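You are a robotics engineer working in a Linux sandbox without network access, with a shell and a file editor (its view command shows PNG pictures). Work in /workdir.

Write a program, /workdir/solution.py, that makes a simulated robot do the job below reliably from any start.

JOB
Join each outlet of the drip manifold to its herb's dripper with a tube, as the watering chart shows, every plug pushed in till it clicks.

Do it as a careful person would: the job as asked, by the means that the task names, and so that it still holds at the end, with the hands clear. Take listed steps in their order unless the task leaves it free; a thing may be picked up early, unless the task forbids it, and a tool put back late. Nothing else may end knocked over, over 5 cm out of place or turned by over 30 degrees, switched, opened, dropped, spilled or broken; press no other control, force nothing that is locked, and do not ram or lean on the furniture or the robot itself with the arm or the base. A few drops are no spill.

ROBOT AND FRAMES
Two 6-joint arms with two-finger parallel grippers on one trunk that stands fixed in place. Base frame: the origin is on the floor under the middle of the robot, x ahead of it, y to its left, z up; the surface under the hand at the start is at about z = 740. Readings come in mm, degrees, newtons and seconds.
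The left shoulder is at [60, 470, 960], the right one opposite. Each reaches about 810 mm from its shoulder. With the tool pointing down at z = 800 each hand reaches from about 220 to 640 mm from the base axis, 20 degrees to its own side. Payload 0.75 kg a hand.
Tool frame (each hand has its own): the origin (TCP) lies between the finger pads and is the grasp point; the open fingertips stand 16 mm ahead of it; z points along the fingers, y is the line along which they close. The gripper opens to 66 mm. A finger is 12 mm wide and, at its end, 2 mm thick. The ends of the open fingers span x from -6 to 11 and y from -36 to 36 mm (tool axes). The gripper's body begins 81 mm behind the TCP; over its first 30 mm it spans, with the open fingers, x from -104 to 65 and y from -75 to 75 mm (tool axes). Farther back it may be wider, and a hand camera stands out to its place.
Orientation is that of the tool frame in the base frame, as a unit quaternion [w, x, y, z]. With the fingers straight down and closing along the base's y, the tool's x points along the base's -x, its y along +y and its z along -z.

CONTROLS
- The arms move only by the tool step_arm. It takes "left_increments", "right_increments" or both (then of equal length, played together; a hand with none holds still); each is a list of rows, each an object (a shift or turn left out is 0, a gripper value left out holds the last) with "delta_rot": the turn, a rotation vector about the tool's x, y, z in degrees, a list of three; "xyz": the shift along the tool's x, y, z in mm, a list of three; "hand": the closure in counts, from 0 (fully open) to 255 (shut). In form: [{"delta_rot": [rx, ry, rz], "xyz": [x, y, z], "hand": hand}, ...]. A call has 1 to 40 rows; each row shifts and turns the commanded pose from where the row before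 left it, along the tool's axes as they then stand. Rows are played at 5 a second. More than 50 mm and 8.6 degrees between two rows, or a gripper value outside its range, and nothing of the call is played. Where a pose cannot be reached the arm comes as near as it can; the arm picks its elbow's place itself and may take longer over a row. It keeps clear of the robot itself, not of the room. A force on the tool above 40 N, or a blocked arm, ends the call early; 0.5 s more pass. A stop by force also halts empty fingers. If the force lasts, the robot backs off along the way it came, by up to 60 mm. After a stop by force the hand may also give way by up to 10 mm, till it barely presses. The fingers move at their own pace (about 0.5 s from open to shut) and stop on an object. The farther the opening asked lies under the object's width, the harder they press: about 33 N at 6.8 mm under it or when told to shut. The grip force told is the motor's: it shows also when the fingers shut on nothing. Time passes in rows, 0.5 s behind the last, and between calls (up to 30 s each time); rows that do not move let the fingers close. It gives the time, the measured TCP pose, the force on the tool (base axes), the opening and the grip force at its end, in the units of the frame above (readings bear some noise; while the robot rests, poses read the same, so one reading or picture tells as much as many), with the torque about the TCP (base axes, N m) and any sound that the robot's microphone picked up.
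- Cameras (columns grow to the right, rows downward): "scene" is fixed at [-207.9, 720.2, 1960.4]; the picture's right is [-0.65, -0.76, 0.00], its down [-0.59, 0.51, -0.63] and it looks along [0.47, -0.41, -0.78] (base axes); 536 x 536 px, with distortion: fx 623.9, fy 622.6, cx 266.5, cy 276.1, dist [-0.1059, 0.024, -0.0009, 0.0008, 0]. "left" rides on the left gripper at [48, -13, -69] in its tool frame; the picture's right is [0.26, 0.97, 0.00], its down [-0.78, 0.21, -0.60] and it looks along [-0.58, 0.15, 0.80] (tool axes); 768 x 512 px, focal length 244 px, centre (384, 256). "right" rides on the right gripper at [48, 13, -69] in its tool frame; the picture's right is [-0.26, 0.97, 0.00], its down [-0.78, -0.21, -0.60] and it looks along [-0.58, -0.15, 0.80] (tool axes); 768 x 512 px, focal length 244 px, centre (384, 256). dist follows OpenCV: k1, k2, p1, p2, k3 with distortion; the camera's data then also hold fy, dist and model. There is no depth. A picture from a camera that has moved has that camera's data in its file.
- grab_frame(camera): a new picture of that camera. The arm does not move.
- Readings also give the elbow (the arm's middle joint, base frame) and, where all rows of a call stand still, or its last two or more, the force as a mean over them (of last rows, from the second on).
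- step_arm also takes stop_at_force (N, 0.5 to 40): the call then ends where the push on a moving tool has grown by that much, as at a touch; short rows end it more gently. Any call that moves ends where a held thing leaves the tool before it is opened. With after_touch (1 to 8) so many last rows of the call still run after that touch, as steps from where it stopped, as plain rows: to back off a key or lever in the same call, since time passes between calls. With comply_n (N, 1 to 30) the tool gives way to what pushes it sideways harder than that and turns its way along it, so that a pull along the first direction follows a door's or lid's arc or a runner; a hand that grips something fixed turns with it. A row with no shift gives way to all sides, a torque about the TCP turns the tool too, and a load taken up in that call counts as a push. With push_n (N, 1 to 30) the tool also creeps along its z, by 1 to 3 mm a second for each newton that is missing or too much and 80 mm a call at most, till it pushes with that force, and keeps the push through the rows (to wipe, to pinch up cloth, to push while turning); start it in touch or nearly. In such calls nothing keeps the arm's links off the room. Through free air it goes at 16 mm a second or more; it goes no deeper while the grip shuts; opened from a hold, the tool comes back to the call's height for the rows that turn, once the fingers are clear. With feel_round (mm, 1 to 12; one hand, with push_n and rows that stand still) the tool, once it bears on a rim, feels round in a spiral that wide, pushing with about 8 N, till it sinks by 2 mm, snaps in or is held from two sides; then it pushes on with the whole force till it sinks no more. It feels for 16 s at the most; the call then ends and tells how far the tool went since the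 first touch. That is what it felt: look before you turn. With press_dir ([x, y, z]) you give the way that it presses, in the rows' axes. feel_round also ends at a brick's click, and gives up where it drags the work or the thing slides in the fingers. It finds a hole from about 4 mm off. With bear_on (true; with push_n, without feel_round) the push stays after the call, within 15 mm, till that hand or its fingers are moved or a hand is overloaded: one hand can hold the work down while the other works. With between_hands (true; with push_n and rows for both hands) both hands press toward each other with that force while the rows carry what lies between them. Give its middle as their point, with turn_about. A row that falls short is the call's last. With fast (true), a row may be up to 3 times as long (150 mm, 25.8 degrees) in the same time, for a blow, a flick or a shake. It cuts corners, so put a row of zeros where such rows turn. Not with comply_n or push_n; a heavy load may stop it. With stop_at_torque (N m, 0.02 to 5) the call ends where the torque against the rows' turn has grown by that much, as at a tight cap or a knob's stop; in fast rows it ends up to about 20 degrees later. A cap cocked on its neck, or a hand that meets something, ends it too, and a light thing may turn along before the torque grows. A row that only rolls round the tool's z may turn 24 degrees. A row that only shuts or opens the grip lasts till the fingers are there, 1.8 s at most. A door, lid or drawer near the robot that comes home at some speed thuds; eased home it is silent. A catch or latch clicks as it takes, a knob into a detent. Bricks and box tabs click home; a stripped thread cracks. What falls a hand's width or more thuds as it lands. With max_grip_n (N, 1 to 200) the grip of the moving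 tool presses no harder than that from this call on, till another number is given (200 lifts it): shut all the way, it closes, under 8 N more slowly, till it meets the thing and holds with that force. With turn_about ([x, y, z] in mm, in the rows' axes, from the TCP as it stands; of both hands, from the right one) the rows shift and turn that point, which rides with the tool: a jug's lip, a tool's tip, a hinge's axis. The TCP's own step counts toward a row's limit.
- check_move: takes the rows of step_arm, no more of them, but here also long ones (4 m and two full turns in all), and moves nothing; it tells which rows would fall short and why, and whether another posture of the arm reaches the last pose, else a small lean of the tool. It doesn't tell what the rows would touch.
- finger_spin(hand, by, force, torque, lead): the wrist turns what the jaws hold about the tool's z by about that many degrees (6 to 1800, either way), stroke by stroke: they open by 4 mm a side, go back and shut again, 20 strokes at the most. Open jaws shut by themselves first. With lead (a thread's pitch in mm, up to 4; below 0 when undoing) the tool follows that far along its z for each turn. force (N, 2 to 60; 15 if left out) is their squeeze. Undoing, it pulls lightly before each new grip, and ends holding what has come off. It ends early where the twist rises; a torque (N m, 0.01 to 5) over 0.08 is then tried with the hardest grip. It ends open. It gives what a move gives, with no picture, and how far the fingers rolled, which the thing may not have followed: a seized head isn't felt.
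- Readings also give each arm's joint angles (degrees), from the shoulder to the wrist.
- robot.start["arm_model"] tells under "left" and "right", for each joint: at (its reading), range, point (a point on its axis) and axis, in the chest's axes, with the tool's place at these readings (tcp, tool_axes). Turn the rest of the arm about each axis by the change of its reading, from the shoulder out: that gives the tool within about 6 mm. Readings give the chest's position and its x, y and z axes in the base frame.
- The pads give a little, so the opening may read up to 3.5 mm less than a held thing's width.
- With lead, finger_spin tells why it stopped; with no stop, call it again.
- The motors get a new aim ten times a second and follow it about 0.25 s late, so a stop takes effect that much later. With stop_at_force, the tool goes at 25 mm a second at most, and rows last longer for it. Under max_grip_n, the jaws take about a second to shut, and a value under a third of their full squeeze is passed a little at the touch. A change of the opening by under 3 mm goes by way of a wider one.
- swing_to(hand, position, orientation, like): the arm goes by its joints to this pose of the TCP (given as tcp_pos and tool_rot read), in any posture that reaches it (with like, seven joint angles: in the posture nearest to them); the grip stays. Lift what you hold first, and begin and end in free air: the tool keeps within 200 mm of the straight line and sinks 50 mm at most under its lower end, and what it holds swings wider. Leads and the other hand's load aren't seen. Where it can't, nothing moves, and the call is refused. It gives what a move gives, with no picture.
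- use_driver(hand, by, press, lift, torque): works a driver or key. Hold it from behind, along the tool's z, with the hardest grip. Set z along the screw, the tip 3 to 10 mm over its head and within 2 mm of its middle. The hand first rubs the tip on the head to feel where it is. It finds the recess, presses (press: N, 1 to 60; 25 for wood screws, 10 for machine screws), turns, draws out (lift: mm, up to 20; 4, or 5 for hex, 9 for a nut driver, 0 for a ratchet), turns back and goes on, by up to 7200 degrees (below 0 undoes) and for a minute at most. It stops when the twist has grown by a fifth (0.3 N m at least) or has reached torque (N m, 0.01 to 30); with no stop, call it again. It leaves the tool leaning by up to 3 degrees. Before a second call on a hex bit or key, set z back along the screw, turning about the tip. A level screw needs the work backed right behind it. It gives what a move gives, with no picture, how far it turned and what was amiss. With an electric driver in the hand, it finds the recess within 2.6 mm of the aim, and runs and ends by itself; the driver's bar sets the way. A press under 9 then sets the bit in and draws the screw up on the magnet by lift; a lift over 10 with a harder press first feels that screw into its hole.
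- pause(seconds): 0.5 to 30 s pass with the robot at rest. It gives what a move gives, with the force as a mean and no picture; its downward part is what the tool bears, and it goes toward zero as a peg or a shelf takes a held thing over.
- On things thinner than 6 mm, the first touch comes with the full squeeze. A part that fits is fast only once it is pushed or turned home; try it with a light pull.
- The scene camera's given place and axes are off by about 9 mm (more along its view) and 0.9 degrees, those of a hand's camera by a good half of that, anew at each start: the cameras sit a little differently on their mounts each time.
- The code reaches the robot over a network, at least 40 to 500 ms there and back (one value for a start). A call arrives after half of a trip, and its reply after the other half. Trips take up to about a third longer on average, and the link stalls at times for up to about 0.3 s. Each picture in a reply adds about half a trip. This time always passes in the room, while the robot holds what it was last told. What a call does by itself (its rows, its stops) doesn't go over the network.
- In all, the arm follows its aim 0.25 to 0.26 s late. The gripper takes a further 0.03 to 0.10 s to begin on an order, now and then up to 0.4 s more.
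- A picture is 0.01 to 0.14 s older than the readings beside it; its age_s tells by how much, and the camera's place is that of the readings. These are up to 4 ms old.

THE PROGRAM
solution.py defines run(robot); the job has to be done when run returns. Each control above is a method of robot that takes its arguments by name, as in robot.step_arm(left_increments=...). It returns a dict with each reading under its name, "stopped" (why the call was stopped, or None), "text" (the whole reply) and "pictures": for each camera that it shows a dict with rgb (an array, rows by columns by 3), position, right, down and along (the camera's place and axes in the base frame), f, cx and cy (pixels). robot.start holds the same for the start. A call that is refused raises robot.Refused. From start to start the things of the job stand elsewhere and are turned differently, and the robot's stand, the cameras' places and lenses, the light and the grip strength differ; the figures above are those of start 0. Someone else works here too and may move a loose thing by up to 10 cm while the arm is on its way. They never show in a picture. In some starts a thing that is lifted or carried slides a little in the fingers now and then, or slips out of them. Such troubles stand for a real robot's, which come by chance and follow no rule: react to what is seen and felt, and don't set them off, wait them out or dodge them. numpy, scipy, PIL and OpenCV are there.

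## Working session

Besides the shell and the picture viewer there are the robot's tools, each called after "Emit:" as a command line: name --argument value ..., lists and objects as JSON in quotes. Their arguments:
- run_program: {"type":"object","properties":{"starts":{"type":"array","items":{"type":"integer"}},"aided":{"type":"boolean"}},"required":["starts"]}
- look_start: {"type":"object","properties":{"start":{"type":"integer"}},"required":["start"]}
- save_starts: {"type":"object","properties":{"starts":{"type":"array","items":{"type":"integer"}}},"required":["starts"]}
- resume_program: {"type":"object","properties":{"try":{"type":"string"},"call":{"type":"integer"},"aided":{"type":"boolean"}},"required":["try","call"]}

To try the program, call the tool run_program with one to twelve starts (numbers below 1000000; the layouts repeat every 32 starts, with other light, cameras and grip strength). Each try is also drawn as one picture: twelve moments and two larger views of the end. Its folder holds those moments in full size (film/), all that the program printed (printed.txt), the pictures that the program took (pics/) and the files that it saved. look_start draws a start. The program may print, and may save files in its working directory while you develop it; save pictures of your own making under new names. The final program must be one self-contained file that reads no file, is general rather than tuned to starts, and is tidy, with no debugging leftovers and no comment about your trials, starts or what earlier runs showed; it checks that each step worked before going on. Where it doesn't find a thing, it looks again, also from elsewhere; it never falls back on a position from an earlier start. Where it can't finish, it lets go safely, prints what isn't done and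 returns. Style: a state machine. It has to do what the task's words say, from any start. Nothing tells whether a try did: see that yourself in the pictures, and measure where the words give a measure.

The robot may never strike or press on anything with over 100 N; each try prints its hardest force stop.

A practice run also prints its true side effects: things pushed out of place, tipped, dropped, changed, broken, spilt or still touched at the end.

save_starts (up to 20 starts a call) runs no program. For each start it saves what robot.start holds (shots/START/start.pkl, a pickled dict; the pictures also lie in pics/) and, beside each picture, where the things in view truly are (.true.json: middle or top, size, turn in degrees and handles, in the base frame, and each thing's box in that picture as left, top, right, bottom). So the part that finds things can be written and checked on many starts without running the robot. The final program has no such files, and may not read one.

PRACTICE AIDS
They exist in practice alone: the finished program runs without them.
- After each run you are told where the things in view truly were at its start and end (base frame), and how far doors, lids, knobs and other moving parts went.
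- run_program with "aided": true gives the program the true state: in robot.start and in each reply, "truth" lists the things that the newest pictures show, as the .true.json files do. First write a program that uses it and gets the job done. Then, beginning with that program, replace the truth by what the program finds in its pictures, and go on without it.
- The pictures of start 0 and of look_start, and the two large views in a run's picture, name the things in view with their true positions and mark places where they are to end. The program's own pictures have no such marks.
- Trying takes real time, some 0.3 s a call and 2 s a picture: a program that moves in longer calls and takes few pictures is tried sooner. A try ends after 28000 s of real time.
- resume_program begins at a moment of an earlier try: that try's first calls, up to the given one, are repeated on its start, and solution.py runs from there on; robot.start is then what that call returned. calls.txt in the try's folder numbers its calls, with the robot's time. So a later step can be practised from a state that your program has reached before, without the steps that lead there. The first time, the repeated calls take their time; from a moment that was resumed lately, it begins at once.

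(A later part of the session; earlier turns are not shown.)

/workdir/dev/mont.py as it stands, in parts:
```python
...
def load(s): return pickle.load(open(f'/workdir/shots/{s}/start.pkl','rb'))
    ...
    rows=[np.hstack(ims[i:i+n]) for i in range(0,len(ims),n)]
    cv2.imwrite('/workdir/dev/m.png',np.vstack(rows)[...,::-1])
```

Emit:
run_program --starts '[0]' --aided true

```text
start 0: the program ran to its end; ended at 43 s after 45 calls; force stops 0; side effects: none; picture: runs/004_start0/film.png
truly, at the start (base frame, mm): drip tube middle [558.0, 322.0, 743.0]; tube plug middle [476.0, 317.0, 747.0], turned -117.0 degrees; tube plug middle [459.0, 283.0, 747.0], turned -117.0 degrees; drip tube middle [441.0, 471.0, 743.0]; tube plug middle [332.0, 452.0, 747.0], turned -57.0 degrees; tube plug middle [352.0, 420.0, 747.0], turned -57.0 degrees; drip tube middle [617.0, 572.0, 743.0]; tube plug middle [512.0, 543.0, 747.0], turned -64.0 degrees; tube plug middle [528.0, 509.0, 747.0], turned -64.0 degrees; drip tube middle [470.0, -190.0, 743.0]; tube plug middle [391.0, -111.0, 747.0], turned -124.0 degrees; tube plug middle [362.0, -163.0, 747.0], turned -116.0 degrees; drip tube middle [465.0, -244.0, 745.0]; tube plug middle [357.0, -236.0, 747.0], turned -85.0 degrees; tube plug middle [359.0, -277.0, 747.0], turned -80.0 degrees; drip tube middle [426.0, -341.0, 743.0]
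truly, at the end (base frame, mm): drip tube middle [558.0, 322.0, 743.0]; tube plug middle [476.0, 317.0, 747.0], turned -117.0 degrees; tube plug middle [459.0, 283.0, 747.0], turned -117.0 degrees; drip tube middle [441.0, 471.0, 743.0]; tube plug middle [332.0, 452.0, 747.0], turned -57.0 degrees; tube plug middle [352.0, 420.0, 747.0], turned -57.0 degrees; drip tube middle [617.0, 572.0, 743.0]; tube plug middle [512.0, 543.0, 747.0], turned -64.0 degrees; tube plug middle [528.0, 509.0, 747.0], turned -64.0 degrees; drip tube middle [470.0, -190.0, 743.0]; tube plug middle [391.0, -111.0, 747.0], turned -124.0 degrees; tube plug middle [362.0, -163.0, 747.0], turned -116.0 degrees; drip tube middle [465.0, -244.0, 745.0]; tube plug middle [357.0, -236.0, 747.0], turned -85.0 degrees; tube plug middle [359.0, -277.0, 747.0], turned -80.0 degrees; drip tube middle [426.0, -341.0, 743.0]
] w=0.0 q=[ 46.3  21.7   0.  103.6   0.3  55.1  79.8] stop=None pics=[]
right t=31.4 real=0.7 rows=1 cmd=[ 390. -107.  790.] err=[-47.4 -66.6  53.8] rot=[-0.2  0.5  0.3] F=[-2.8 -2.8  0.2] w=0.0 q=[ 46.3  21.7   0.  103.6   0.3  55.2  79.8] stop=None pics=[]
right t=32.3 real=0.7 rows=1 cmd=[ 390. -108.  790.] err=[-47.3 -65.4  53.8] rot=[-0.2  0.5  0.3] F=[-2.4 -2.4  0.9] w=0.0 q=[ 46.3  21.7   0.  103.5   0.3  55.2  79.8] stop=None pics=[]
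right t=33.3 real=0.8 rows=1 cmd=[ 390. -109.  790.] err=[-47.3 -64.3  53.9] rot=[-0.2  0.5  0.3] F=[-0.4  0.2  0.1] w=0.0 q=[ 46.3  21.7   0.  103.5   0.3  55.2  79.8] stop=None pics=[]
right t=34.2 real=0.8 rows=1 cmd=[ 390. -110.  790.] err=[-47.3 -63.3  53.9] rot=[-0.2  0.5  0.3] F=[ 0.1  1.3 -0.4] w=0.0 q=[ 46.3  21.7   0.  103.5   0.3  55.2  79.8] stop=None pics=[]
right t=35.2 real=0.7 rows=1 cmd=[ 390. -111.  790.] err=[-47.4 -62.3  53.8] rot=[-0.2  0.5  0.3] F=[0.9 0.6 0.2] w=0.0 q=[ 46.3  21.7   0.  103.5   0.3  55.2  79.8] stop=None pics=[]
right t=36.1 real=1.5 rows=1 cmd=[ 390. -111.  792.] err=[-47.4 -62.4  51.8] rot=[-0.2  0.5  0.3] F=[1.9 1.5 0.7] w=0.0 q=[ 46.3  21.7   0.  103.5   0.3  55.2  79.8] stop=None pics=[]
right t=37.1 real=0.8 rows=1 cmd=[ 390. -111.  794.] err=[-48.5 -63.4  49.7] rot=[-0.5  0.6  0.3] F=[ 0.4  0.8 -2.1] w=0.0 q=[ 46.3  21.7   0.  103.5   0.3  55.6  79.8] stop=None pics=[]
right t=38.0 real=0.9 rows=1 cmd=[ 390. -111.  796.] err=[-49.3 -64.2  48. ] rot=[-0.8  1.   0.3] F=[-0.3 -0.2 -2. ] w=0.0 q=[ 46.3  21.7   0.  103.5   0.3  56.   79.8] stop=None pics=[]
right t=38.9 real=0.8 rows=1 cmd=[ 390. -111.  798.] err=[-49.9 -65.2  46. ] rot=[-0.8  1.2  0.2] F=[ 0.   1.  -1.9] w=0.0 q=[ 46.3  21.7   0.  103.5   0.3  56.3  79.8] stop=None pics=[]
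right t=39.9 real=0.7 rows=1 cmd=[ 390. -111.  796.] err=[-49.5 -64.8  48.2] rot=[-0.9  1.1  0.2] F=[ 0.8  0.7 -1.5] w=0.0 q=[ 46.3  21.7   0.  103.5   0.3  56.2  79.8] stop=None pics=[]
right t=40.8 real=0.6 rows=1 cmd=[ 390. -111.  794.] err=[-48.9 -63.6  50.4] rot=[-0.6  0.9  0.2] F=[ 0.6  0.6 -1.3] w=0.0 q=[ 46.3  21.7   0.  103.5   0.3  55.9  79.8] stop=None pics=[]
right t=41.8 real=1.8 rows=1 cmd=[ 390. -111.  792.] err=[-48.  -63.1  52.5] rot=[-0.4  0.6  0.3] F=[ 1.3  1.2 -0.7] w=0.0 q=[ 46.3  21.7   0.  103.5   0.3  55.6  79.8] stop=None pics=[]
right t=42.7 real=1.1 rows=1 cmd=[ 390. -111.  790.] err=[-47.1 -62.2  54.5] rot=[-0.2  0.4  0.3] F=[1.4 1.  0.2] w=0.0 q=[ 46.3  21.7   0.  103.5   0.3  55.3  79.8] stop=None pics=[]
taken
```

```bash
cd /workdir; ls runs/004_start0 runs/004_start0/pics; cut -c1-260 runs/004_start0/printed.txt | head -70; head -5 runs/004_start0/calls.txt | cut -c1-300
```

```text
runs/004_start0:
calls.txt
film
film.png
log.pkl
pics
printed.txt
solution.py

runs/004_start0/pics:
000_left.json
000_left.png
000_right.json
000_right.png
000_scene.json
000_scene.png
006_right.json
006_right.png
009_right.json
009_right.png
011_right.json
011_right.png
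014_right.json
014_right.png
015_scene.json
015_scene.png
017_right.json
017_right.png
019_right.json
019_right.png
022_right.json
022_right.png
024_right.json
024_right.png
['Refused', 'start']
right t=0.9 real=0.5 rows=1 cmd=[350.5 -10.2 955.1] err=[-0.1 -0.5  0.1] rot=[-0.1  0.   0.1] F=[-2.  -4.7 -1.2] w=65.9 q=[57.7 43.5  0.  43.1  0.  95.1 57.2] stop=None pics=[]
time: 0.9
left_tcp_pos: [458.5, 344.8, 1022.5]
left_tool_rot: [-0.011, 0.001, 1.0, 0.003]
left_wrist_force: [-0.3, 1.4, -0.4]
left_mean force: [-0.14, 0.32, -0.22]
left_moment: [-0.07, -0.01, 0.01]
left_gripper_width: 65.9
left_grip_force: 0.0
left_joint angles: [17.4, 12.4, 0.0, 81.0, 0.0, 87.9, 17.3]
left_elbow: [177.0, 433.1, 1240.0]
right_tcp_pos: [350.4, -10.7, 955.2]
right_tool_rot: [-0.007, -0.005, 1.0, -0.012]
right_wrist_force: [-2.0, -4.7, -1.2]
right_mean force: [-1.94, -3.26, -1.17]
right_moment: [0.04, 0.01, 0.0]
right_gripper_width: 65.9
right_grip_force: 0.0
right_joint angles: [57.7, 43.5, 0.0, 43.1, 0.0, 95.1, 57.2]
right_elbow: [193.0, -259.1, 1137.2]
right joints allow a turn about the tool's z of: [110.0, -230.0]
chest position: [0.0, 0.1, 959.8]
chest axes: [[1.0, 0.0, 0.0], [0.0, 1.0, 0.0], [0.0, 0.0, 1.0]]
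dict_keys(['stopped', 'text', 'time', 'left_tcp_pos', 'left_tool_rot', 'left_wrist_force', 'left_mean force', 'left_moment', 'left_gripper_width', 'left_grip_force', 'left_joint angles', 'left_elbow', 'right_tcp_pos', 'right_tool_rot', 'right_wrist_force', 'ri
right t=1.9 real=0.7 rows=1 cmd=[350.5 -10.2 955.1] err=[-0.1 -0.5  0.1] rot=[0.  0.  0.1] F=[-1.5 -4.1 -0.9] w=65.9 q=[57.7 43.5  0.  43.   0.  95.1 57.2] stop=None pics=[]
left t=3.9 real=1.7 rows=6 cmd=[ 350.  480. 1000.] err=[ 3.  -0.4 -2.9] rot=[0.  0.2 0.2] F=[4.  0.  0.4] w=65.9 q=[ -1.9 -10.9   0.  114.2   0.   77.   -1.6] stop=None pics=[]
right t=5.4 real=1.2 rows=4 cmd=[380.  80. 920.] err=[-16.9 -61.4  26.5] rot=[-0.3  0.3  0.5] F=[-0.1 -0.6  1.2] w=65.9 q=[5.820e+01 6.020e+01 0.000e+00 1.270e+01 1.000e-01 1.076e+02 5.770e+01] stop=None pics=[]
snap 1.8
right t=6.9 real=1.2 rows=2 cmd=[380.  80. 920.] err=[-17.9 -62.7  26.2] rot=[-0.7  0.5  0.5] F=[-1.  -2.5  1.2] w=65.9 q=[5.820e+01 5.950e+01 0.000e+00 1.400e+01 1.000e-01 1.074e+02 5.770e+01] stop=None pics=[]
right t=7.9 real=1.2 rows=2 cmd=[420.  80. 880.] err=[-50.  -61.8  55. ] rot=[-0.3  0.3  0.3] F=[-0.4 -0.5  1.1] w=65.9 q=[5.750e+01 6.130e+01 0.000e+00 1.270e+01 1.000e-01 1.065e+02 5.720e+01] stop=None pics=[]
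snap 1.4
right t=9.7 real=1.3 rows=3 cmd=[440.  80. 880.] err=[-48.3 -63.1  40. ] rot=[-1.1  1.4  0.5] F=[ 5.1  9.4 -0.3] w=65.9 q=[ 61.3  46.6   0.   45.9 -16.9  79.6  62.5] stop=None pics=[]
snap 1.4
right t=11.6 real=0.9 rows=4 cmd=[460.  60. 860.] err=[-47.3 -64.8  40.9] rot=[-1.3  1.3 -0.2] F=[ 2.3  7.  -0.9] w=65.9 q=[ 65.4  39.3   0.   72.  -47.9  58.9  87.3] stop=None pics=[]
snap 1.8
snap 1.2
right t=14.4 real=1.4 rows=7 cmd=[ 380. -110.  880.] err=[-45.5 -62.2  51.3] rot=[-0.3  0.1  0.5] F=[3.6 4.1 0.5] w=65.9 q=[47.4 13.2  0.  97.9 -0.2 69.3 47.1] stop=None pics=[]
snap 1.3
right t=16.5 real=1.6 rows=5 cmd=[ 390. -111.  790.] err=[-47.8 -59.4  59.5] rot=[ 0.3 -0.1  1.2] F=[0.  1.4 1.9] w=65.9 q=[ 46.6  21.    0.  103.3   0.3  55.4  79.2] stop=None pics=[]
snap 1.5
right t=18.0 real=1.1 rows=1 cmd=[ 390. -111.  790.] err=[-48.  -59.6  57.7] rot=[0.1 0.1 0.6] F=[-0.3  0.   0.8] w=27.0 q=[ 46.6  21.3   0.  103.4   0.3  55.3  79.7] stop=None pics=[]
snap 1.9
right t=19.5 real=1.2 rows=1 cmd=[ 390. -111.  790.] err=[-48.5 -60.2  56.7] rot=[0.1 0.2 0.6] F=[-0.7 -0.6  0.7] w=0.0 q=[ 46.6  21.3   0.  103.6   0.3  55.1  79.7] stop=None pics=[]
snap 1.6
right t=20.8 real=0.7 rows=1 cmd=[ 391. -111.  790.] err=[-49.6 -60.6  56.4] rot=[0.1 0.2 0.6] F=[-2.3 -1.2  0.3] w=0.0 q=[ 46.6  21.3   0.  103.6   0.3  55.2  79.7] stop=None pics=[]
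right t=21.7 real=0.6 rows=1 cmd=[ 392. -111.  790.] err=[-50.3 -61.4  55.4] rot=[-0.   0.3  0.6] F=[-2.2 -2.8  0.6] w=0.0 q=[ 46.5  21.4   0.  103.6   0.3  55.3  79.7] stop=None pics=[]
right t=22.7 real=0.6 rows=1 cmd=[ 393. -111.  790.] err=[-50.7 -62.5  54.7] rot=[-0.2  0.5  0.4] F=[-3.1 -2.9  1.3] w=0.0 q=[ 46.3  21.5   0.  103.6   0.3  55.3  79.7] stop=None pics=[]
right t=23.6 real=0.8 rows=1 cmd=[ 394. -111.  790.] err=[-51.2 -62.5  54.4] rot=[-0.2  0.5  0.4] F=[-3.4 -3.2  0.4] w=0.0 q=[ 46.3  21.7   0.  103.5   0.3  55.3  79.7] stop=None pics=[]
right t=24.8 real=1.5 rows=1 cmd=[ 393. -111.  790.] err=[-50.  -62.4  54.5] rot=[-0.2  0.5  0.4] F=[-3.6 -1.7  0.6] w=0.0 q=[ 46.3  21.7   0.  103.4   0.3  55.4  79.7] stop=None pics=[]
right t=25.7 real=0.7 rows=1 cmd=[ 392. -111.  790.] err=[-48.9 -62.3  54.5] rot=[-0.2  0.5  0.4] F=[-1.2 -0.8  1.1] w=0.0 q=[ 46.2  21.7   0.  103.4   0.3  55.4  79.7] stop=None pics=[]
right t=26.6 real=0.8 rows=1 cmd=[ 391. -111.  790.] err=[-47.5 -61.8  54.2] rot=[-0.   0.3  0.4] F=[-0.2  0.3  0.9] w=0.0 q=[ 46.2  21.7   0.  103.4   0.3  55.2  79.7] stop=None pics=[]
right t=27.6 real=0.6 rows=1 cmd=[ 390. -111.  790.] err=[-46.9 -62.2  53.9] rot=[-0.   0.3  0.4] F=[1.9 1.9 1.2] w=0.0 q=[ 46.2  21.7   0.  103.5   0.3  55.   79.7] stop=None pics=[]
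right t=28.5 real=0.6 rows=1 cmd=[ 390. -110.  790.] err=[-47.  -63.2  53.8] rot=[-0.   0.3  0.4] F=[1.4 1.4 0.1] w=0.0 q=[ 46.3  21.7   0.  103.6   0.3  55.   79.7] stop=None pics=[]
right t=29.5 real=0.7 rows=1 cmd=[ 390. -109.  790.] err=[-47.1 -64.3  53.7] rot=[-0.2  0.3  0.4] F=[ 0.3 -0.2  0.1] w=0.0 q=[ 46.3  21.7   0.  103.6   0.3  55.   79.7] stop=None pics=[]
right t=30.4 real=1.4 rows=1 cmd=[ 390. -108.  790.] err=[-47.3 -65.5  53.8] rot=[-0.2  0.5  0.3] F=[-1.1 -2.5  0.1] w=0.0 q=[ 46.3  21.7   0.  103.6   0.3  55.1  79.8] stop=None pics=[]
right t=31.4 real=0.7 rows=1 cmd=[ 390. -107.  790.] err=[-47.4 -66.6  53.8] rot=[-0.2  0.5  0.3] F=[-2.8 -2.8  0.2] w=0.0 q=[ 46.3  21.7   0.  103.6   0.3  55.2  79.8] stop=None pics=[]
right t=32.3 real=0.7 rows=1 cmd=[ 390. -108.  790.] err=[-47.3 -65.4  53.8] rot=[-0.2  0.5  0.3] F=[-2.4 -2.4  0.9] w=0.0 q=[ 46.3  21.7   0.  103.5   0.3  55.2  79.8] stop=None pics=[]
right t=33.3 real=0.8 rows=1 cmd=[ 390. -109.  790.] err=[-47.3 -64.3  53.9] rot=[-0.2  0.5  0.3] F=[-0.4  0.2  0.1] w=0.0 q=[ 46.3  21.7   0.  103.5   0.3  55.2  79.8] stop=None pics=[]
right t=34.2 real=0.8 rows=1 cmd=[ 390. -110.  790.] err=[-47.3 -63.3  53.9] rot=[-0.2  0.5  0.3] F=[ 0.1  1.3 -0.4] w=0.0 q=[ 46.3  21.7   0.  103.5   0.3  55.2  79.8] stop=None pics=[]
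right t=35.2 real=0.7 rows=1 cmd=[ 390. -111.  790.] err=[-47.4 -62.3  53.8] rot=[-0.2  0.5  0.3] F=[0.9 0.6 0.2] w=0.0 q=[ 46.3  21.7   0.  103.5   0.3  55.2  79.8] stop=None pics=[]
right t=36.1 real=1.5 rows=1 cmd=[ 390. -111.  792.] err=[-47.4 -62.4  51.8] rot=[-0.2  0.5  0.3] F=[1.9 1.5 0.7] w=0.0 q=[ 46.3  21.7   0.  103.5   0.3  55.2  79.8] stop=None pics=[]
right t=37.1 real=0.8 rows=1 cmd=[ 390. -111.  794.] err=[-48.5 -63.4  49.7] rot=[-0.5  0.6  0.3] F=[ 0.4  0.8 -2.1] w=0.0 q=[ 46.3  21.7   0.  103.5   0.3  55.6  79.8] stop=None pics=[]
right t=38.0 real=0.9 rows=1 cmd=[ 390. -111.  796.] err=[-49.3 -64.2  48. ] rot=[-0.8  1.   0.3] F=[-0.3 -0.2 -2. ] w=0.0 q=[ 46.3  21.7   0.  103.5   0.3  56.   79.8] stop=None pics=[]
right t=38.9 real=0.8 rows=1 cmd=[ 390. -111.  798.] err=[-49.9 -65.2  46. ] rot=[-0.8  1.2  0.2] F=[ 0.   1.  -1.9] w=0.0 q=[ 46.3  21.7   0.  103.5   0.3  56.3  79.8] stop=None pics=[]
right t=39.9 real=0.7 rows=1 cmd=[ 390. -111.  796.] err=[-49.5 -64.8  48.2] rot=[-0.9  1.1  0.2] F=[ 0.8  0.7 -1.5] w=0.0 q=[ 46.3  21.7   0.  103.5   0.3  56.2  79.8] stop=None pics=[]
right t=40.8 real=0.6 rows=1 cmd=[ 390. -111.  794.] err=[-48.9 -63.6  50.4] rot=[-0.6  0.9  0.2] F=[ 0.6  0.6 -1.3] w=0.0 q=[ 46.3  21.7   0.  103.5   0.3  55.9  79.8] stop=None pics=[]
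right t=41.8 real=1.8 rows=1 cmd=[ 390. -111.  792.] err=[-48.  -63.1  52.5] rot=[-0.4  0.6  0.3] F=[ 1.3  1.2 -0.7] w=0.0 q=[ 46.3  21.7   0.  103.5   0.3  55.6  79.8] stop=None pics=[]
right t=42.7 real=1.1 rows=1 cmd=[ 390. -111.  790.] err=[-47.1 -62.2  54.5] rot=[-0.2  0.4  0.3] F=[1.4 1.  0.2] w=0.0 q=[ 46.3  21.7   0.  103.5   0.3  55.3  79.8] stop=None pics=[]
taken
1 0.9 s step_arm
2 1.9 s step_arm
3 3.9 s step_arm
4 5.4 s step_arm
5 5.6 s grab_frame
```

```bash
cd /workdir; cat > dev/m2.py <<'E'
import cv2,sys,numpy as np,glob
# m2.py run ncols scale idx...
run=sys.argv[1]; n=int(sys.argv[2]); sc=float(sys.argv[3])
d=glob.glob(f'/workdir/runs/{run}*')[0]
ims=[]
for a in sys.argv[4:]:
    f=sorted(glob.glob(f'{d}/pics/{int(a):03d}_*.png'))[0]
    im=cv2.imread(f); im=cv2.resize(im,(int(im.shape[1]*512/im.shape[0]*sc),int(512*sc)),interpolation=cv2.INTER_AREA if sc<1 else cv2.INTER_CUBIC)
    c=np.zeros((int(512*sc),int(768*sc),3),np.uint8); c[:,:im.shape[1]]=im[:,:c.shape[1]]
    cv2.putText(c,a,(5,20),0,0.7,(0,255,255),2); ims.append(c)
while len(ims)%n: ims.append(ims[0]*0)
cv2.imwrite('/workdir/dev/m.png',np.vstack([np.hstack(ims[i:i+n]) for i in range(0,len(ims),n)]))
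E
python3 dev/m2.py 004 2 1 9 11 14 19 22 24
```

```text
(no output)
```

View /workdir/dev/m.png

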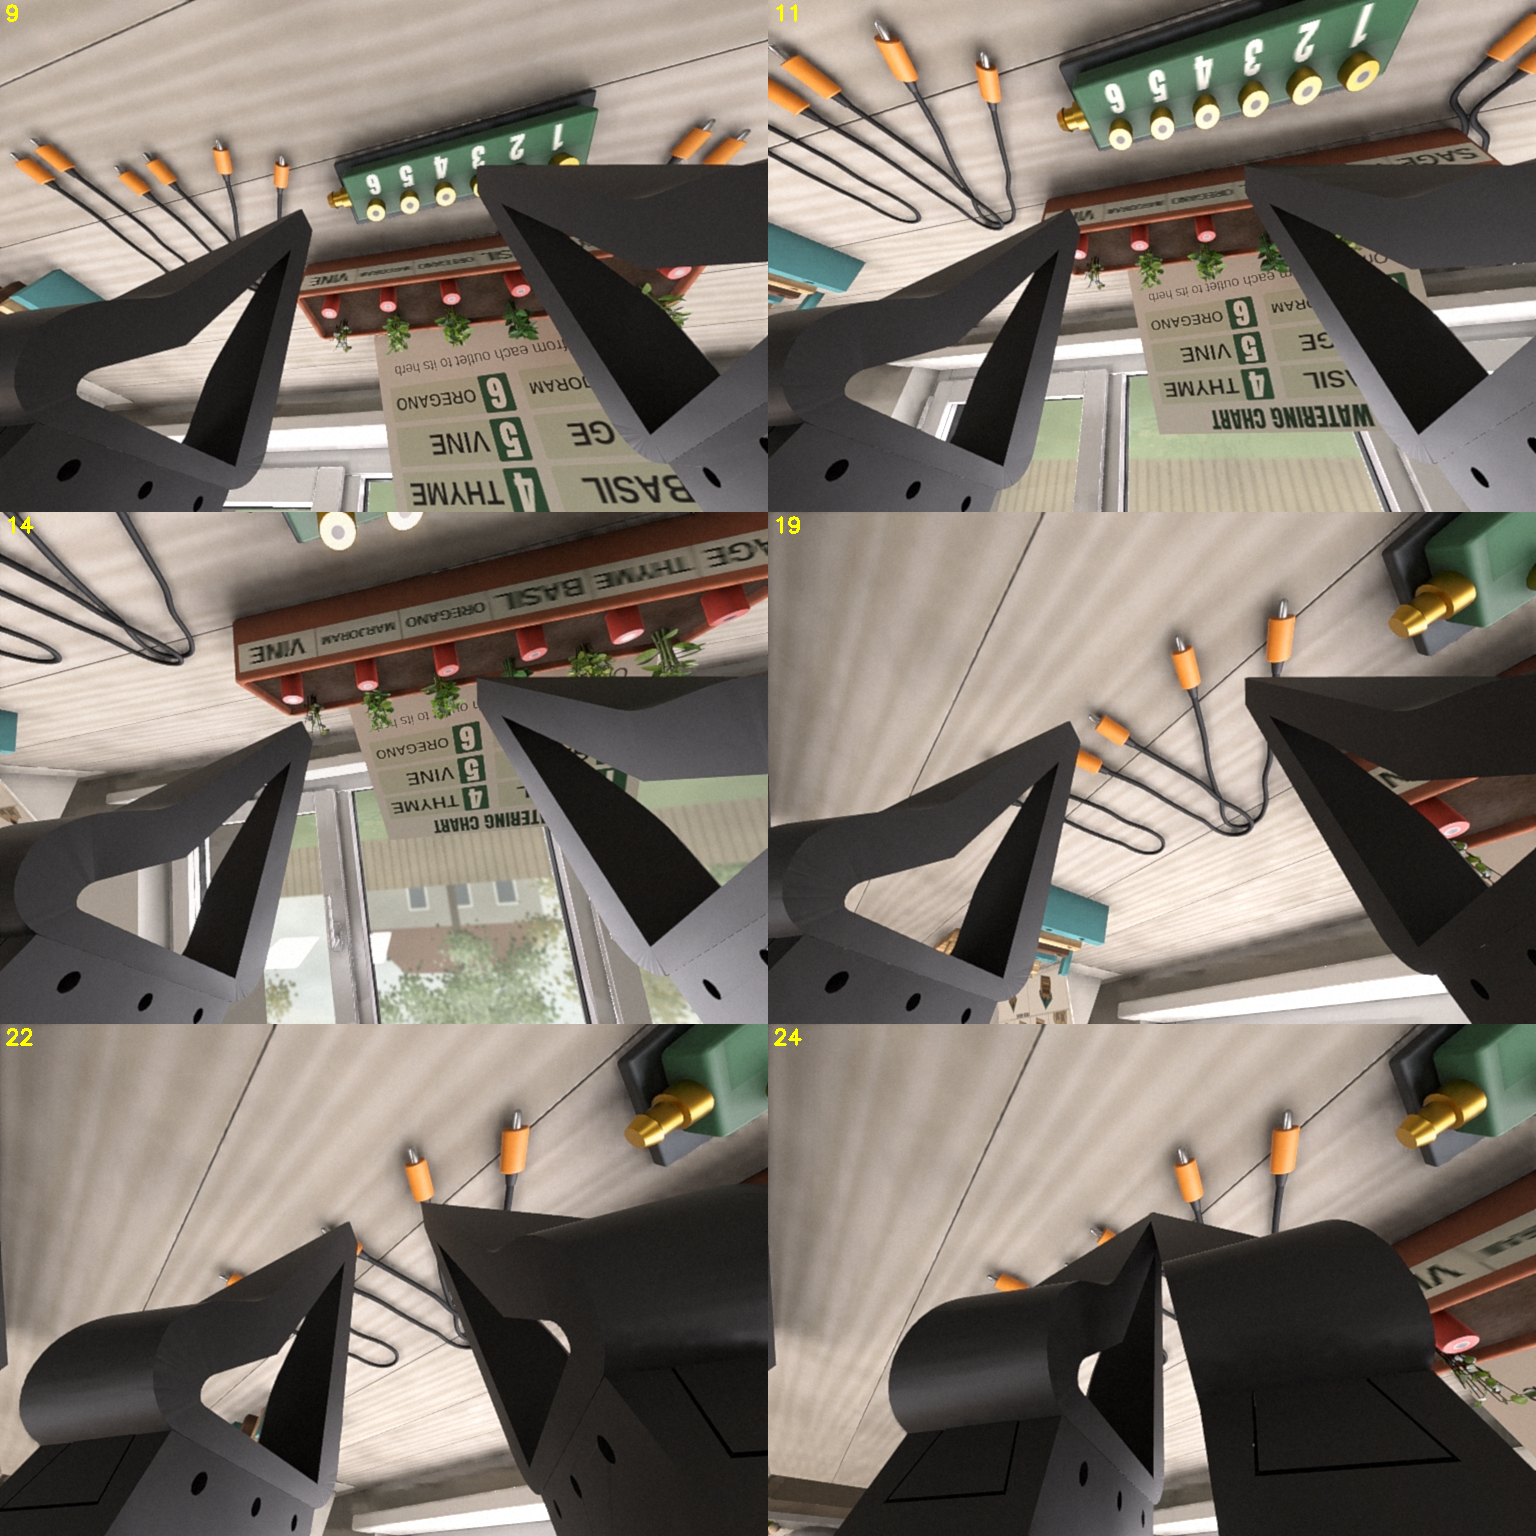

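```bash
cd /workdir; cat > dev/err.py <<'E'
import json,pickle,numpy as np,cv2
from scipy.optimize import least_squares
from scipy.spatial.transform import Rotation as Rot
np.set_printoptions(precision=1,suppress=True,linewidth=200)
def camR(p): return np.array([p['right'],p['down'],p['along']]).T
for s in range(0,32,2):
    d=pickle.load(open(f'shots/{s}/start.pkl','rb'))
    for c in ('left','right'):
        p=d['pictures'][c]; R=camR(p); t=np.array(p['position'])
        th=[x for x in json.load(open(f'shots/{s}/pics/000_{c}.true.json'))['things'] if x['name']=='tube plug' and 'box' in x]
        th=[x for x in th if x['box'][0]>0 and x['box'][1]>0 and x['box'][2]<766]
        if len(th)<4: continue
        P=np.array([x['centre'] for x in th]); U=np.array([[(x['box'][0]+x['box'][2])/2,(x['box'][1]+x['box'][3])/2] for x in th])
        def res(x):
            Q=(P-t-x[3:])@(Rot.from_rotvec(np.radians(x[:3])).as_matrix()@R)
            return np.r_[(Q[:,:2]/Q[:,2:]*p['f']+[p['cx'],p['cy']]-U).ravel(),x[3:]/10,x[:3]/5]
        r=least_squares(res,np.zeros(6))
        print(s,c,len(th),'px0',np.abs(res(np.zeros(6))[:-6]).mean().round(1),'rot',r.x[:3],'t',r.x[3:],'res',np.abs(r.fun[:-6]).mean().round(2),'f',round(p['f']))
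E
python3 dev/err.py
```

```text
0 left 6 px0 12.4 rot [-3.  -1.9  6.9] t [-3.7 -4.8  3.2] res 0.36 f 244
0 right 6 px0 16.6 rot [-2.3 -2.3 -0.6] t [ 8.7  0.6 -2.7] res 0.86 f 244
2 left 7 px0 18.2 rot [-1.4  2.7 -5.1] t [ 1.6 10.   4.3] res 0.2 f 244
2 right 4 px0 8.6 rot [-1.8 -1.6  1. ] t [ 1.6 -2.8 -1.2] res 0.26 f 244
4 left 6 px0 8.1 rot [-0.7  3.4 -3.9] t [-0.2  4.1  2.5] res 0.35 f 244
4 right 7 px0 9.5 rot [-2.   0.8  1.2] t [-2.8 -7.   6.8] res 0.21 f 244
6 left 7 px0 11.2 rot [0.5 2.4 2.6] t [-2.3 -2.3 -4.4] res 0.42 f 244
6 right 6 px0 7.0 rot [ 2.1  1.9 -2.3] t [ 4.7 -0.4 -7.5] res 0.12 f 244
8 left 6 px0 11.0 rot [ 2.3 -2.6 -2.2] t [ 2.4  0.6 -0.9] res 0.29 f 244
10 left 8 px0 23.1 rot [-3.5  3.9 -2.9] t [-4.3  7.8  7.8] res 0.22 f 244
10 right 8 px0 15.3 rot [ 2.2  2.7 -0.1] t [-1.6 -0.8  7.7] res 0.15 f 244
12 left 6 px0 2.4 rot [-1.  -0.7  2.7] t [ 2.4  1.7 -2.6] res 0.2 f 244
12 right 6 px0 18.3 rot [-1.1 -1.7 -2.1] t [ 14.6  -0.1 -11.7] res 0.94 f 244
14 left 6 px0 1.0 rot [-0.2  0.2  0.3] t [-0.8 -0.3  2.5] res 0.27 f 244
14 right 4 px0 4.7 rot [-0.5 -1.9 -2.3] t [-1.3  2.3  2.9] res 0.55 f 244
16 left 6 px0 3.8 rot [1.1 0.3 0.2] t [ 1.9  5.6 -9.7] res 0.16 f 244
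16 right 6 px0 7.9 rot [0.  0.8 2.9] t [ 0.5 -3.4 -2.8] res 0.11 f 244
18 right 5 px0 18.2 rot [ 1.5 -3.3  0.8] t [-0.   5.4 -4. ] res 0.3 f 244
20 left 4 px0 2.6 rot [ 0.1  1.  -3. ] t [-0.4 -1.5  2.9] res 0.13 f 244
20 right 4 px0 4.0 rot [-1.  -0.9 -2.1] t [-1.6  5.   4.7] res 0.17 f 244
22 left 5 px0 9.7 rot [2.3 2.6 1.2] t [-1.9 -1.6 10.1] res 0.44 f 244
22 right 9 px0 15.9 rot [ 3.2 -2.  -2.5] t [-11.    8.5   1. ] res 0.38 f 244
24 left 6 px0 5.9 rot [ 1.6 -0.  -3.2] t [ 2.2  1.9 -4.6] res 0.19 f 244
26 left 4 px0 16.0 rot [-4.2  0.6  0.9] t [-0.1 -2.9 -3. ] res 0.13 f 244
26 right 6 px0 7.1 rot [-1.4 -3.2  1.3] t [-5.6  6.8 -6.3] res 0.82 f 244
28 left 6 px0 6.8 rot [-1.6  1.1  1.2] t [-1.   1.6 -1.1] res 0.18 f 244
28 right 4 px0 7.0 rot [-2.4 -0.3  1.6] t [ 2.3 -3.2 -3.7] res 0.12 f 244
30 left 9 px0 30.3 rot [-6.8  1.5  3. ] t [-2.4 -2.8  3.1] res 1.11 f 244
```

```bash
cd /workdir; cat > dev/e.py <<'E'
import json,pickle,numpy as np,cv2
from scipy.spatial.transform import Rotation as Rot
np.set_printoptions(precision=2,suppress=True,linewidth=200)
def quat(q): return Rot.from_quat([q[1],q[2],q[3],q[0]]).as_matrix()
for s in range(0,32):
    d=pickle.load(open(f'shots/{s}/start.pkl','rb'))
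    o=''
    for c in ('left','right'):
        p=d['pictures'][c]; R=quat(d[c+'_tool_rot']); t=np.array(d[c+'_tcp_pos'])
        o+=f" {c[0]} {(R.T@(p['position']-t)).round(0)} {R.T@p['along']} f{p['f']:.0f} tcp{t.round(0)}"
    p=d['pictures']['scene']
    print(s,o,p['position'].round(0),round(p['f']),d['arm_model']['left']['point'][1],d['chest position'])
E
python3 dev/e.py | awk 'NR%2==1 || NR<8'
```

```text
0  l [ 48. -12. -69.] [-0.58  0.15  0.8 ] f244 tcp[ 459.  345. 1022.] r [ 48.  11. -69.] [-0.58 -0.15  0.8 ] f244 tcp[350. -10. 955.] [-208.  720. 1960.] 624 [60.0, 470.0, 0.0] [0.0, 0.1, 959.8]
1  l [ 49. -12. -69.] [-0.58  0.15  0.8 ] f244 tcp[ 345.  236. 1084.] r [ 47.  12. -70.] [-0.58 -0.15  0.8 ] f244 tcp[350. -13. 956.] [-331. -721. 2237.] 653 [60.0, 470.0, 0.0] [-0.0, -0.1, 960.0]
2  l [ 47. -14. -69.] [-0.58  0.15  0.8 ] f244 tcp[ 419.  268. 1007.] r [ 48.  14. -70.] [-0.58 -0.15  0.8 ] f244 tcp[350. -36. 983.] [ 131.  522. 1698.] 492 [60.0, 470.0, 0.0] [0.0, 0.1, 960.0]
3  l [ 47. -12. -69.] [-0.58  0.15  0.8 ] f244 tcp[383. 286. 980.] r [ 49.  12. -70.] [-0.58 -0.15  0.8 ] f244 tcp[347. -60. 957.] [ -74. 1113. 1570.] 653 [60.0, 470.0, 0.0] [-0.2, -0.1, 960.0]
4  l [ 47. -12. -69.] [-0.58  0.15  0.8 ] f244 tcp[366. 342. 987.] r [ 48.  12. -69.] [-0.58 -0.15  0.8 ] f244 tcp[ 285.  -38. 1036.] [ 188. -175. 1746.] 439 [60.0, 470.0, 0.0] [-0.0, 0.1, 960.1]
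5  l [ 48. -14. -69.] [-0.58  0.15  0.8 ] f244 tcp[411. 415. 985.] r [ 48.  13. -70.] [-0.58 -0.15  0.8 ] f244 tcp[ 287.  -29. 1046.] [ 290. -680. 1397.] 500 [60.0, 470.0, 0.0] [-0.0, 0.0, 959.9]
6  l [ 49. -13. -69.] [-0.58  0.15  0.8 ] f244 tcp[ 298.  192. 1088.] r [ 46.  13. -70.] [-0.58 -0.15  0.8 ] f244 tcp[ 280.  -68. 1051.] [ 130.  722. 1459.] 578 [60.0, 470.0, 0.0] [0.1, -0.1, 960.2]
8  l [ 49. -12. -69.] [-0.58  0.15  0.8 ] f244 tcp[ 329.  297. 1056.] r [ 46.  12. -70.] [-0.58 -0.15  0.8 ] f244 tcp[351. -10. 956.] [ -13.  878. 1404.] 549 [60.0, 470.0, 0.0] [-0.1, -0.0, 959.9]
10  l [ 48. -14. -69.] [-0.57  0.16  0.8 ] f244 tcp[ 347.  288. 1071.] r [ 47.  14. -70.] [-0.57 -0.15  0.8 ] f244 tcp[ 281.  -68. 1062.] [ 207.  -29. 1868.] 432 [60.0, 470.0, 0.0] [-0.1, -0.0, 960.2]
12  l [ 49. -13. -69.] [-0.58  0.15  0.8 ] f244 tcp[ 332.  254. 1031.] r [ 47.  12. -70.] [-0.58 -0.15  0.8 ] f244 tcp[349. -43. 983.] [-200. 1085. 2154.] 653 [60.0, 470.0, 0.0] [-0.0, -0.3, 960.0]
14  l [ 47. -12. -69.] [-0.58  0.15  0.8 ] f244 tcp[ 431.  351. 1061.] r [ 48.  11. -69.] [-0.58 -0.15  0.8 ] f244 tcp[346. -61. 957.] [ 217. -204. 1874.] 461 [60.0, 470.0, 0.0] [0.1, 0.1, 960.0]
16  l [ 48. -14. -69.] [-0.58  0.15  0.8 ] f244 tcp[ 326.  316. 1080.] r [ 47.  14. -70.] [-0.58 -0.15  0.8 ] f244 tcp[349. -35. 990.] [ -28.  570. 1694.] 500 [60.0, 470.0, 0.0] [0.2, -0.1, 960.0]
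18  l [ 46. -12. -69.] [-0.58  0.15  0.8 ] f244 tcp[ 419.  370. 1022.] r [ 49.  13. -70.] [-0.58 -0.15  0.8 ] f244 tcp[349. -42. 979.] [ 115.  605. 1665.] 483 [60.0, 470.0, 0.0] [0.0, -0.1, 960.1]
20  l [ 48. -14. -69.] [-0.58  0.15  0.8 ] f244 tcp[ 465.  329. 1006.] r [ 47.  14. -70.] [-0.58 -0.15  0.8 ] f244 tcp[ 347.  -56. 1009.] [-156. -647. 1856.] 612 [60.0, 470.0, 0.0] [-0.2, 0.1, 960.1]
22  l [ 49. -12. -69.] [-0.58  0.15  0.8 ] f244 tcp[378. 339. 986.] r [ 47.  12. -70.] [-0.58 -0.16  0.8 ] f244 tcp[ 281.  -62. 1060.] [ 292. -726. 1475.] 491 [60.0, 470.0, 0.0] [0.1, 0.0, 959.9]
24  l [ 48. -12. -69.] [-0.58  0.15  0.8 ] f244 tcp[ 390.  318. 1082.] r [ 47.  12. -70.] [-0.58 -0.15  0.8 ] f244 tcp[346. -60. 985.] [-260. -946. 2090.] 653 [60.0, 470.0, 0.0] [-0.0, 0.0, 960.0]
26  l [ 49. -12. -69.] [-0.58  0.15  0.8 ] f244 tcp[ 378.  300. 1032.] r [ 46.  12. -70.] [-0.58 -0.15  0.8 ] f244 tcp[ 280.  -67. 1045.] [ 254. -490. 1711.] 451 [60.0, 470.0, 0.0] [-0.0, -0.1, 959.9]
28  l [ 49. -12. -69.] [-0.58  0.15  0.8 ] f244 tcp[ 435.  357. 1020.] r [ 47.  12. -70.] [-0.58 -0.15  0.8 ] f244 tcp[344. -70. 978.] [ 176. -712. 1385.] 493 [60.0, 470.0, 0.0] [0.1, 0.1, 960.0]
30  l [ 49. -12. -69.] [-0.58  0.15  0.8 ] f244 tcp[ 366.  278. 1047.] r [ 47.  12. -70.] [-0.58 -0.15  0.8 ] f244 tcp[350.  -9. 956.] [-671. -915. 1834.] 653 [60.0, 470.0, 0.0] [-0.1, 0.0, 959.8]
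```

```bash
cd /workdir; cat > dev/lib0.py <<'E'
import numpy as np, cv2, time, pickle
from scipy.spatial.transform import Rotation as Rot
from scipy.optimize import least_squares
np.set_printoptions(precision=1,suppress=True,linewidth=200)
def unit(v): v=np.asarray(v,float); return v/np.linalg.norm(v)
def rotv(v): return cv2.Rodrigues(np.radians(np.asarray(v,float)))[0]
def logv(R): return np.degrees(Rot.from_matrix(R).as_rotvec())
def quat(q): return Rot.from_quat([q[1],q[2],q[3],q[0]]).as_matrix()
def Rz(a): return rotv([0,0,a])
def Ry(a): return rotv([0,a,0])
DOWN=np.diag([-1.,1,-1])
def ori(yaw=0,pitch=0): return Rz(yaw)@Ry(-pitch)@DOWN
UP,BEND,FORE,HAND=305.9,11.31,300.,199.8
LIM=np.array([[-175,175],[-104,70],[2,178],[-175,175],[-105,126],[-175,175.]])
def shoulder(side): return np.array([60,470. if side=='left' else -470.,960])
def fk(side,q):
    R1=Rz(q[0]); R3=R1@Ry(q[1]+q[2]); R=R3@Rz(q[3])@Ry(q[4])@Rz(q[5])
    return shoulder(side)+(R1@Ry(q[1]+BEND))[:,2]*UP+R3[:,2]*FORE+R[:,2]*HAND,R
def ik(side,p,R,flip=False):
    w=p-R[:,2]*HAND-shoulder(side); d=np.linalg.norm(w)
    if d>UP+FORE-1: return None
    q0=np.degrees(np.arctan2(w[1],w[0])); el=np.degrees(np.arctan2(np.hypot(*w[:2]),w[2]))
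    a=np.degrees(np.arccos((UP**2+d*d-FORE**2)/(2*UP*d))); b=np.degrees(np.arccos((FORE**2+d*d-UP**2)/(2*FORE*d)))
    q1=el-a-BEND; q2=el+b-q1
    M=(Rz(q0)@Ry(q1+q2)).T@R
    q4=np.degrees(np.arccos(np.clip(M[2,2],-1,1))); q3=np.degrees(np.arctan2(M[1,2],M[0,2])); q5=np.degrees(np.arctan2(M[2,1],-M[2,0]))
    return np.array([q0,q1,q2,q3,q4,q5])
def joints(side,r):
    q=np.delete(np.array(r[side+'_joint angles'],float),2)
    return q*[-1,1,1,-1,1,-1] if side=='left' else q
def camR(p): return np.array([p['right'],p['down'],p['along']]).T
class Arm:
    def __init__(s,robot,side):
        s.robot,s.side=robot,side; s.read(robot.start); s.cp,s.cR=s.p.copy(),s.R.copy(); s.log=[]
    def read(s,r):
        s.r=r; s.p=np.array(r[s.side+'_tcp_pos'],float); s.R=quat(r[s.side+'_tool_rot']); s.F=np.array(r[s.side+'_wrist_force']); s.w=r[s.side+'_gripper_width']; s.q=joints(s.side,r)
    def rows(s,p,R,step=30,turn=7,hand=None):
        p=np.asarray(p,float); w=logv(s.cR.T@R)
        n=max(1,int(np.ceil(max(np.linalg.norm(p-s.cp)/step,np.linalg.norm(w)/turn))))
        out=[]; d=(p-s.cp)/n; Rc=s.cR
        for i in range(n):
            row={'xyz':(Rc.T@d).tolist(),'delta_rot':(w/n).tolist()}
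            if hand is not None: row['hand']=hand
            out.append(row); Rc=Rc@rotv(w/n)
            q=ik(s.side,s.cp+d*(i+1),Rc)
            if q is None or (q<LIM[:,0]).any() or (q>LIM[:,1]).any(): print('UNREACHABLE',p,i,q)
        s.cp,s.cR=p.copy(),R.copy()
        return out
    def play(s,rows,v=False,**kw):
        for i in range(0,len(rows),40):
            r=s.robot.step_arm(**{s.side+'_increments':rows[i:i+40]},**kw); s.read(r)
        print(f"{s.side[0]} t={r['time']:.0f} cmd={s.cp} err={s.p-s.cp} rot={logv(s.R@s.cR.T)} F={s.F} w={s.w} q={s.q.round(0)} {r['stopped'] or ''}")
        extra=[l for l in r['text'].split('\n') if not l.startswith(('time','left_','right_','chest','left joints','right joints'))]
        if extra: print('   >>',extra)
        return r
    def go(s,p,R=None,step=30,turn=7,hand=None,**kw):
        return s.play(s.rows(p,s.cR if R is None else R,step,turn,hand),**kw)
    def grip(s,h,**kw): return s.play([{'hand':h}],**kw)
    def snap(s,cam=None):
        r=s.robot.grab_frame(camera=cam or s.side); LOG.append(r); return r['pictures'][cam or s.side]
LOG=[]
E
cat > dev/e.py <<'E'
exec(open('dev/lib0.py').read())
for s in range(0,32,8):
    d=pickle.load(open(f'shots/{s}/start.pkl','rb'))
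    for c in ('left','right'):
        q=joints(c,d); p,R=fk(c,q); R2=quat(d[c+'_tool_rot'])
        print(p-d[c+'_tcp_pos'],logv(R.T@R2),ik(c,np.array(d[c+'_tcp_pos']),R2)-q)
E
python3 dev/e.py
cat > dev/e1.py <<'E'
def run(robot):
    R=Arm(robot,'right'); L=Arm(robot,'left')
    R.go([300,-300,1000],ori())
    for p,y,t in [([420,330,930],0,0),([400,200,900],0,0),([400,120,900],0,0),([420,60,900],0,10),([470,140,880],0,10),([500,200,890],-20,0),([520,60,890],-20,15),
                  ([440,120,830],0,25),([440,60,820],-30,30),([440,130,815],-40,45),([440,130,815],0,45),([520,160,870],-30,45),([520,220,870],0,45),([520,40,870],-40,45),([440,280,850],30,20),([440,320,850],-30,-20),([440,320,850],-90,0),([400,420,850],60,0)]:
        L.go(p,ori(y,t)); L.snap()
    L.go([350,480,1000],ori())
    for p,y,t in [([350,-250,900],0,0),([380,-100,880],0,0),([400,0,880],20,20),([430,40,830],40,45),([500,0,870],40,45),([400,-200,850],-30,-20),([400,-200,850],80,0)]:
        R.go(p,ori(y,t)); R.snap()
    R.go([330,-200,950],ori()); R.snap('scene')
    pickle.dump([robot.start]+LOG,open('log.pkl','wb'))
    print('\n'*12)
E
cat dev/lib0.py dev/e1.py > solution.py
```

```text
[0.1 0.2 0. ] [ 0.  -0.1  0. ] [-0.  -0.1  0.1 -0.  -0.1 -0. ]
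[ 0.   0.4 -0.8] [ 0.  -0.1  0.1] [ 0.  -0.1  0.1 -0.1  0.   0.1]
[ 0.2 -0.5 -0. ] [ 0.  -0.  -0.1] [ 0.1 -0.1  0.1 -0.  -0.  -0. ]
[-0.1  0.4  0. ] [ 0. -0.  0.] [-0.  -0.1  0.2 -0.  -0.1  0. ]
[ 0.6 -0.7 -0. ] [-0.  -0.1 -0.1] [ 0.  -0.2  0.2  0.1 -0.1 -0.1]
[0.5 0.1 0.1] [ 0.1 -0.   0. ] [ 0.1 -0.   0.  -0.1  0.1  0.1]
[ 0.4 -0.9 -0.2] [-0.  -0.  -0.1] [ 0.1 -0.2  0.2  0.  -0.  -0. ]
[-0.4  0.1 -0.7] [-0.  -0.1  0. ] [ 0.  -0.1 -0.1 -0.1  0.   0. ]
```

Emit:
run_program --starts '[0]' --aided true

```text
start 0: the program ran to its end; ended at 71 s after 54 calls; force stops 0; side effects: none; picture: runs/005_start0/film.png
truly, at the start (base frame, mm): drip tube middle [558.0, 322.0, 743.0]; tube plug middle [476.0, 317.0, 747.0], turned -117.0 degrees; tube plug middle [459.0, 283.0, 747.0], turned -117.0 degrees; drip tube middle [441.0, 471.0, 743.0]; tube plug middle [332.0, 452.0, 747.0], turned -57.0 degrees; tube plug middle [352.0, 420.0, 747.0], turned -57.0 degrees; drip tube middle [617.0, 572.0, 743.0]; tube plug middle [512.0, 543.0, 747.0], turned -64.0 degrees; tube plug middle [528.0, 509.0, 747.0], turned -64.0 degrees; drip tube middle [470.0, -190.0, 743.0]; tube plug middle [391.0, -111.0, 747.0], turned -124.0 degrees; tube plug middle [362.0, -163.0, 747.0], turned -116.0 degrees; drip tube middle [465.0, -244.0, 745.0]; tube plug middle [357.0, -236.0, 747.0], turned -85.0 degrees; tube plug middle [359.0, -277.0, 747.0], turned -80.0 degrees; drip tube middle [426.0, -341.0, 743.0]
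truly, at the end (base frame, mm): drip tube middle [558.0, 322.0, 743.0]; tube plug middle [476.0, 317.0, 747.0], turned -117.0 degrees; drip tube middle [441.0, 471.0, 743.0]; tube plug middle [332.0, 452.0, 747.0], turned -57.0 degrees; tube plug middle [352.0, 420.0, 747.0], turned -57.0 degrees; drip tube middle [617.0, 572.0, 743.0]; tube plug middle [512.0, 543.0, 747.0], turned -64.0 degrees; tube plug middle [528.0, 509.0, 747.0], turned -64.0 degrees; drip tube middle [470.0, -190.0, 743.0]; tube plug middle [391.0, -111.0, 747.0], turned -124.0 degrees; tube plug middle [362.0, -163.0, 747.0], turned -116.0 degrees; drip tube middle [465.0, -244.0, 745.0]; tube plug middle [357.0, -236.0, 747.0], turned -85.0 degrees; tube plug middle [359.0, -277.0, 747.0], turned -80.0 degrees; drip tube middle [426.0, -341.0, 743.0]; tube plug middle [317.0, -336.0, 747.0], turned -83.0 degrees
0.4 -20.7  -5.5] rot=[3.5 3.7 2.7] F=[ 3.4 -3.1 -3.4] w=65.9 q=[-46.  30. 109.  80.   6. -86.] 
   >> ["left hand out of reach, approached as far as the arm can: row 3 (row 3: the arm can't take that pose from this posture; short by 20.0 mm and 5.0 degrees)"]
l t=24 cmd=[440. 130. 815.] err=[  2.8 -15.7   2.9] rot=[3.3 3.3 2.6] F=[-1.   4.1  1.1] w=65.9 q=[ -56.   36.   96.   60.   43. -101.] 
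l t=26 cmd=[520. 160. 870.] err=[ -1.8 -14.2 -15.5] rot=[4.4 4.6 3.2] F=[-0.3 -0.4 -2.4] w=65.9 q=[-38.  30.  98.  30.  17. -37.] 
l t=28 cmd=[520. 220. 870.] err=[  1.  -15.8  -6.3] rot=[3.3 4.1 2.9] F=[ 2.8 -1.9 -2.5] w=65.9 q=[-40.  28.  99.  56.  36. -84.] 
l t=31 cmd=[520.  40. 870.] err=[  7.2 -11.3  -7.5] rot=[3.4 3.1 3.4] F=[-4.7  4.7  1.9] w=65.9 q=[-45.  42.  74.  15.  25. -19.] 
l t=34 cmd=[440. 280. 850.] err=[ -3.5 -24.9   3.8] rot=[3.1 3.4 2.1] F=[ 3.7 -2.1 -2.8] w=65.9 q=[-38.  23. 101.  23.  56. -83.] 
l t=38 cmd=[440. 320. 850.] err=[ -7.9 -23.8  12.9] rot=[2.4 3.1 3.2] F=[-4.4  1.6  0.4] w=65.9 q=[-26.  35.  80.   1.  89.   1.] 
l t=40 cmd=[440. 320. 850.] err=[ -6.7 -24.3   6.3] rot=[3.2 4.1 2.9] F=[ 4.8 -2.3 -1.3] w=65.9 q=[-26.  23.  98.   1.  64.  61.] 
l t=46 cmd=[400. 420. 850.] err=[-10.6 -28.   16. ] rot=[2.4 3.6 2.3] F=[ 3.  -0.9 -0.7] w=65.9 q=[-14.  10. 116.   2.  58. -77.] 
l t=49 cmd=[ 350.  480. 1000.] err=[ -7.1 -36.6  17.3] rot=[2.3 4.2 3.2] F=[ 0.5 -0.1 -3. ] w=65.9 q=[ -6. -10. 110.   2.  85. -10.] 
r t=51 cmd=[ 350. -250.  900.] err=[-3.7 -4.   0.4] rot=[ 0.5  0.1 -0.1] F=[-3.2 -3.6 -0.1] w=65.9 q=[ 37.   8. 112.   1.  60.  37.] 
r t=53 cmd=[ 380. -100.  880.] err=[ 0.  -3.2  2.6] rot=[0.2 0.1 0. ] F=[-4.3 -4.  -0.1] w=65.9 q=[49. 31. 80.  0. 69. 49.] 
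r t=55 cmd=[400.   0. 880.] err=[-1.8 -3.9  2.9] rot=[ 0.3  0.4 -0.6] F=[-3.4 -6.5 -0.5] w=65.9 q=[ 58.  39.  68. -14.  58.  45.] 
r t=57 cmd=[430.  40. 830.] err=[0.3 3.1 9. ] rot=[ 0.4 -0.3 -0.3] F=[0.9 1.2 1.2] w=65.9 q=[ 58.  42.  81. -46.  18.  58.] 
r t=59 cmd=[500.   0. 870.] err=[ -3.9  -3.2 -16.2] rot=[-0.9  1.4 -0.3] F=[-0.2 -0.5 -2.7] w=65.9 q=[ 49.  41.  78. -20.  18.  25.] 
r t=63 cmd=[ 400. -200.  850.] err=[-0.1  2.8 -5. ] rot=[0.5 0.2 0.9] F=[ 5.   2.7 -2.1] w=65.9 q=[31. 32. 89. 19. 71. 52.] 
r t=67 cmd=[ 400. -200.  850.] err=[ 1.   0.  -3.4] rot=[ 0.3  0.5 -0.9] F=[ 4.9  2.5 -2. ] w=65.9 q=[ 38.  25.  97.   1.  58. -41.] 
r t=71 cmd=[ 330. -200.  950.] err=[ 1.9 -1.5 -2.9] rot=[0.2 0.5 0.3] F=[ 3.   2.3 -1.4] w=65.9 q=[ 44.   8. 102.   1.  70.  44.]
```

```bash
cd /workdir; ls runs/005_start0/pics/*.png | xargs -n1 basename | tr '\n' ' '; python3 dev/m2.py 005 2 1 7 11 17 19 21 25
```

```text
000_left.png 000_right.png 000_scene.png 003_left.png 006_left.png 008_left.png 010_left.png 013_left.png 015_left.png 017_left.png 020_left.png 022_left.png 024_left.png 027_left.png 029_left.png 031_left.png 034_left.png 036_left.png 039_left.png 041_left.png 044_left.png 047_right.png 050_right.png 052_right.png 054_right.png 057_right.png 059_right.png 062_right.png 064_scene.png Traceback (most recent call last):
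  File "/workdir/dev/m2.py", line 7, in <module>
    f=sorted(glob.glob(f'{d}/pics/{int(a):03d}_*.png'))[0]
      ~~~~~~~~~~~~~~~~~~~~~~~~~~~~~~~~~~~~~~~~~~~~~~~~~^^^
IndexError: list index out of range
```

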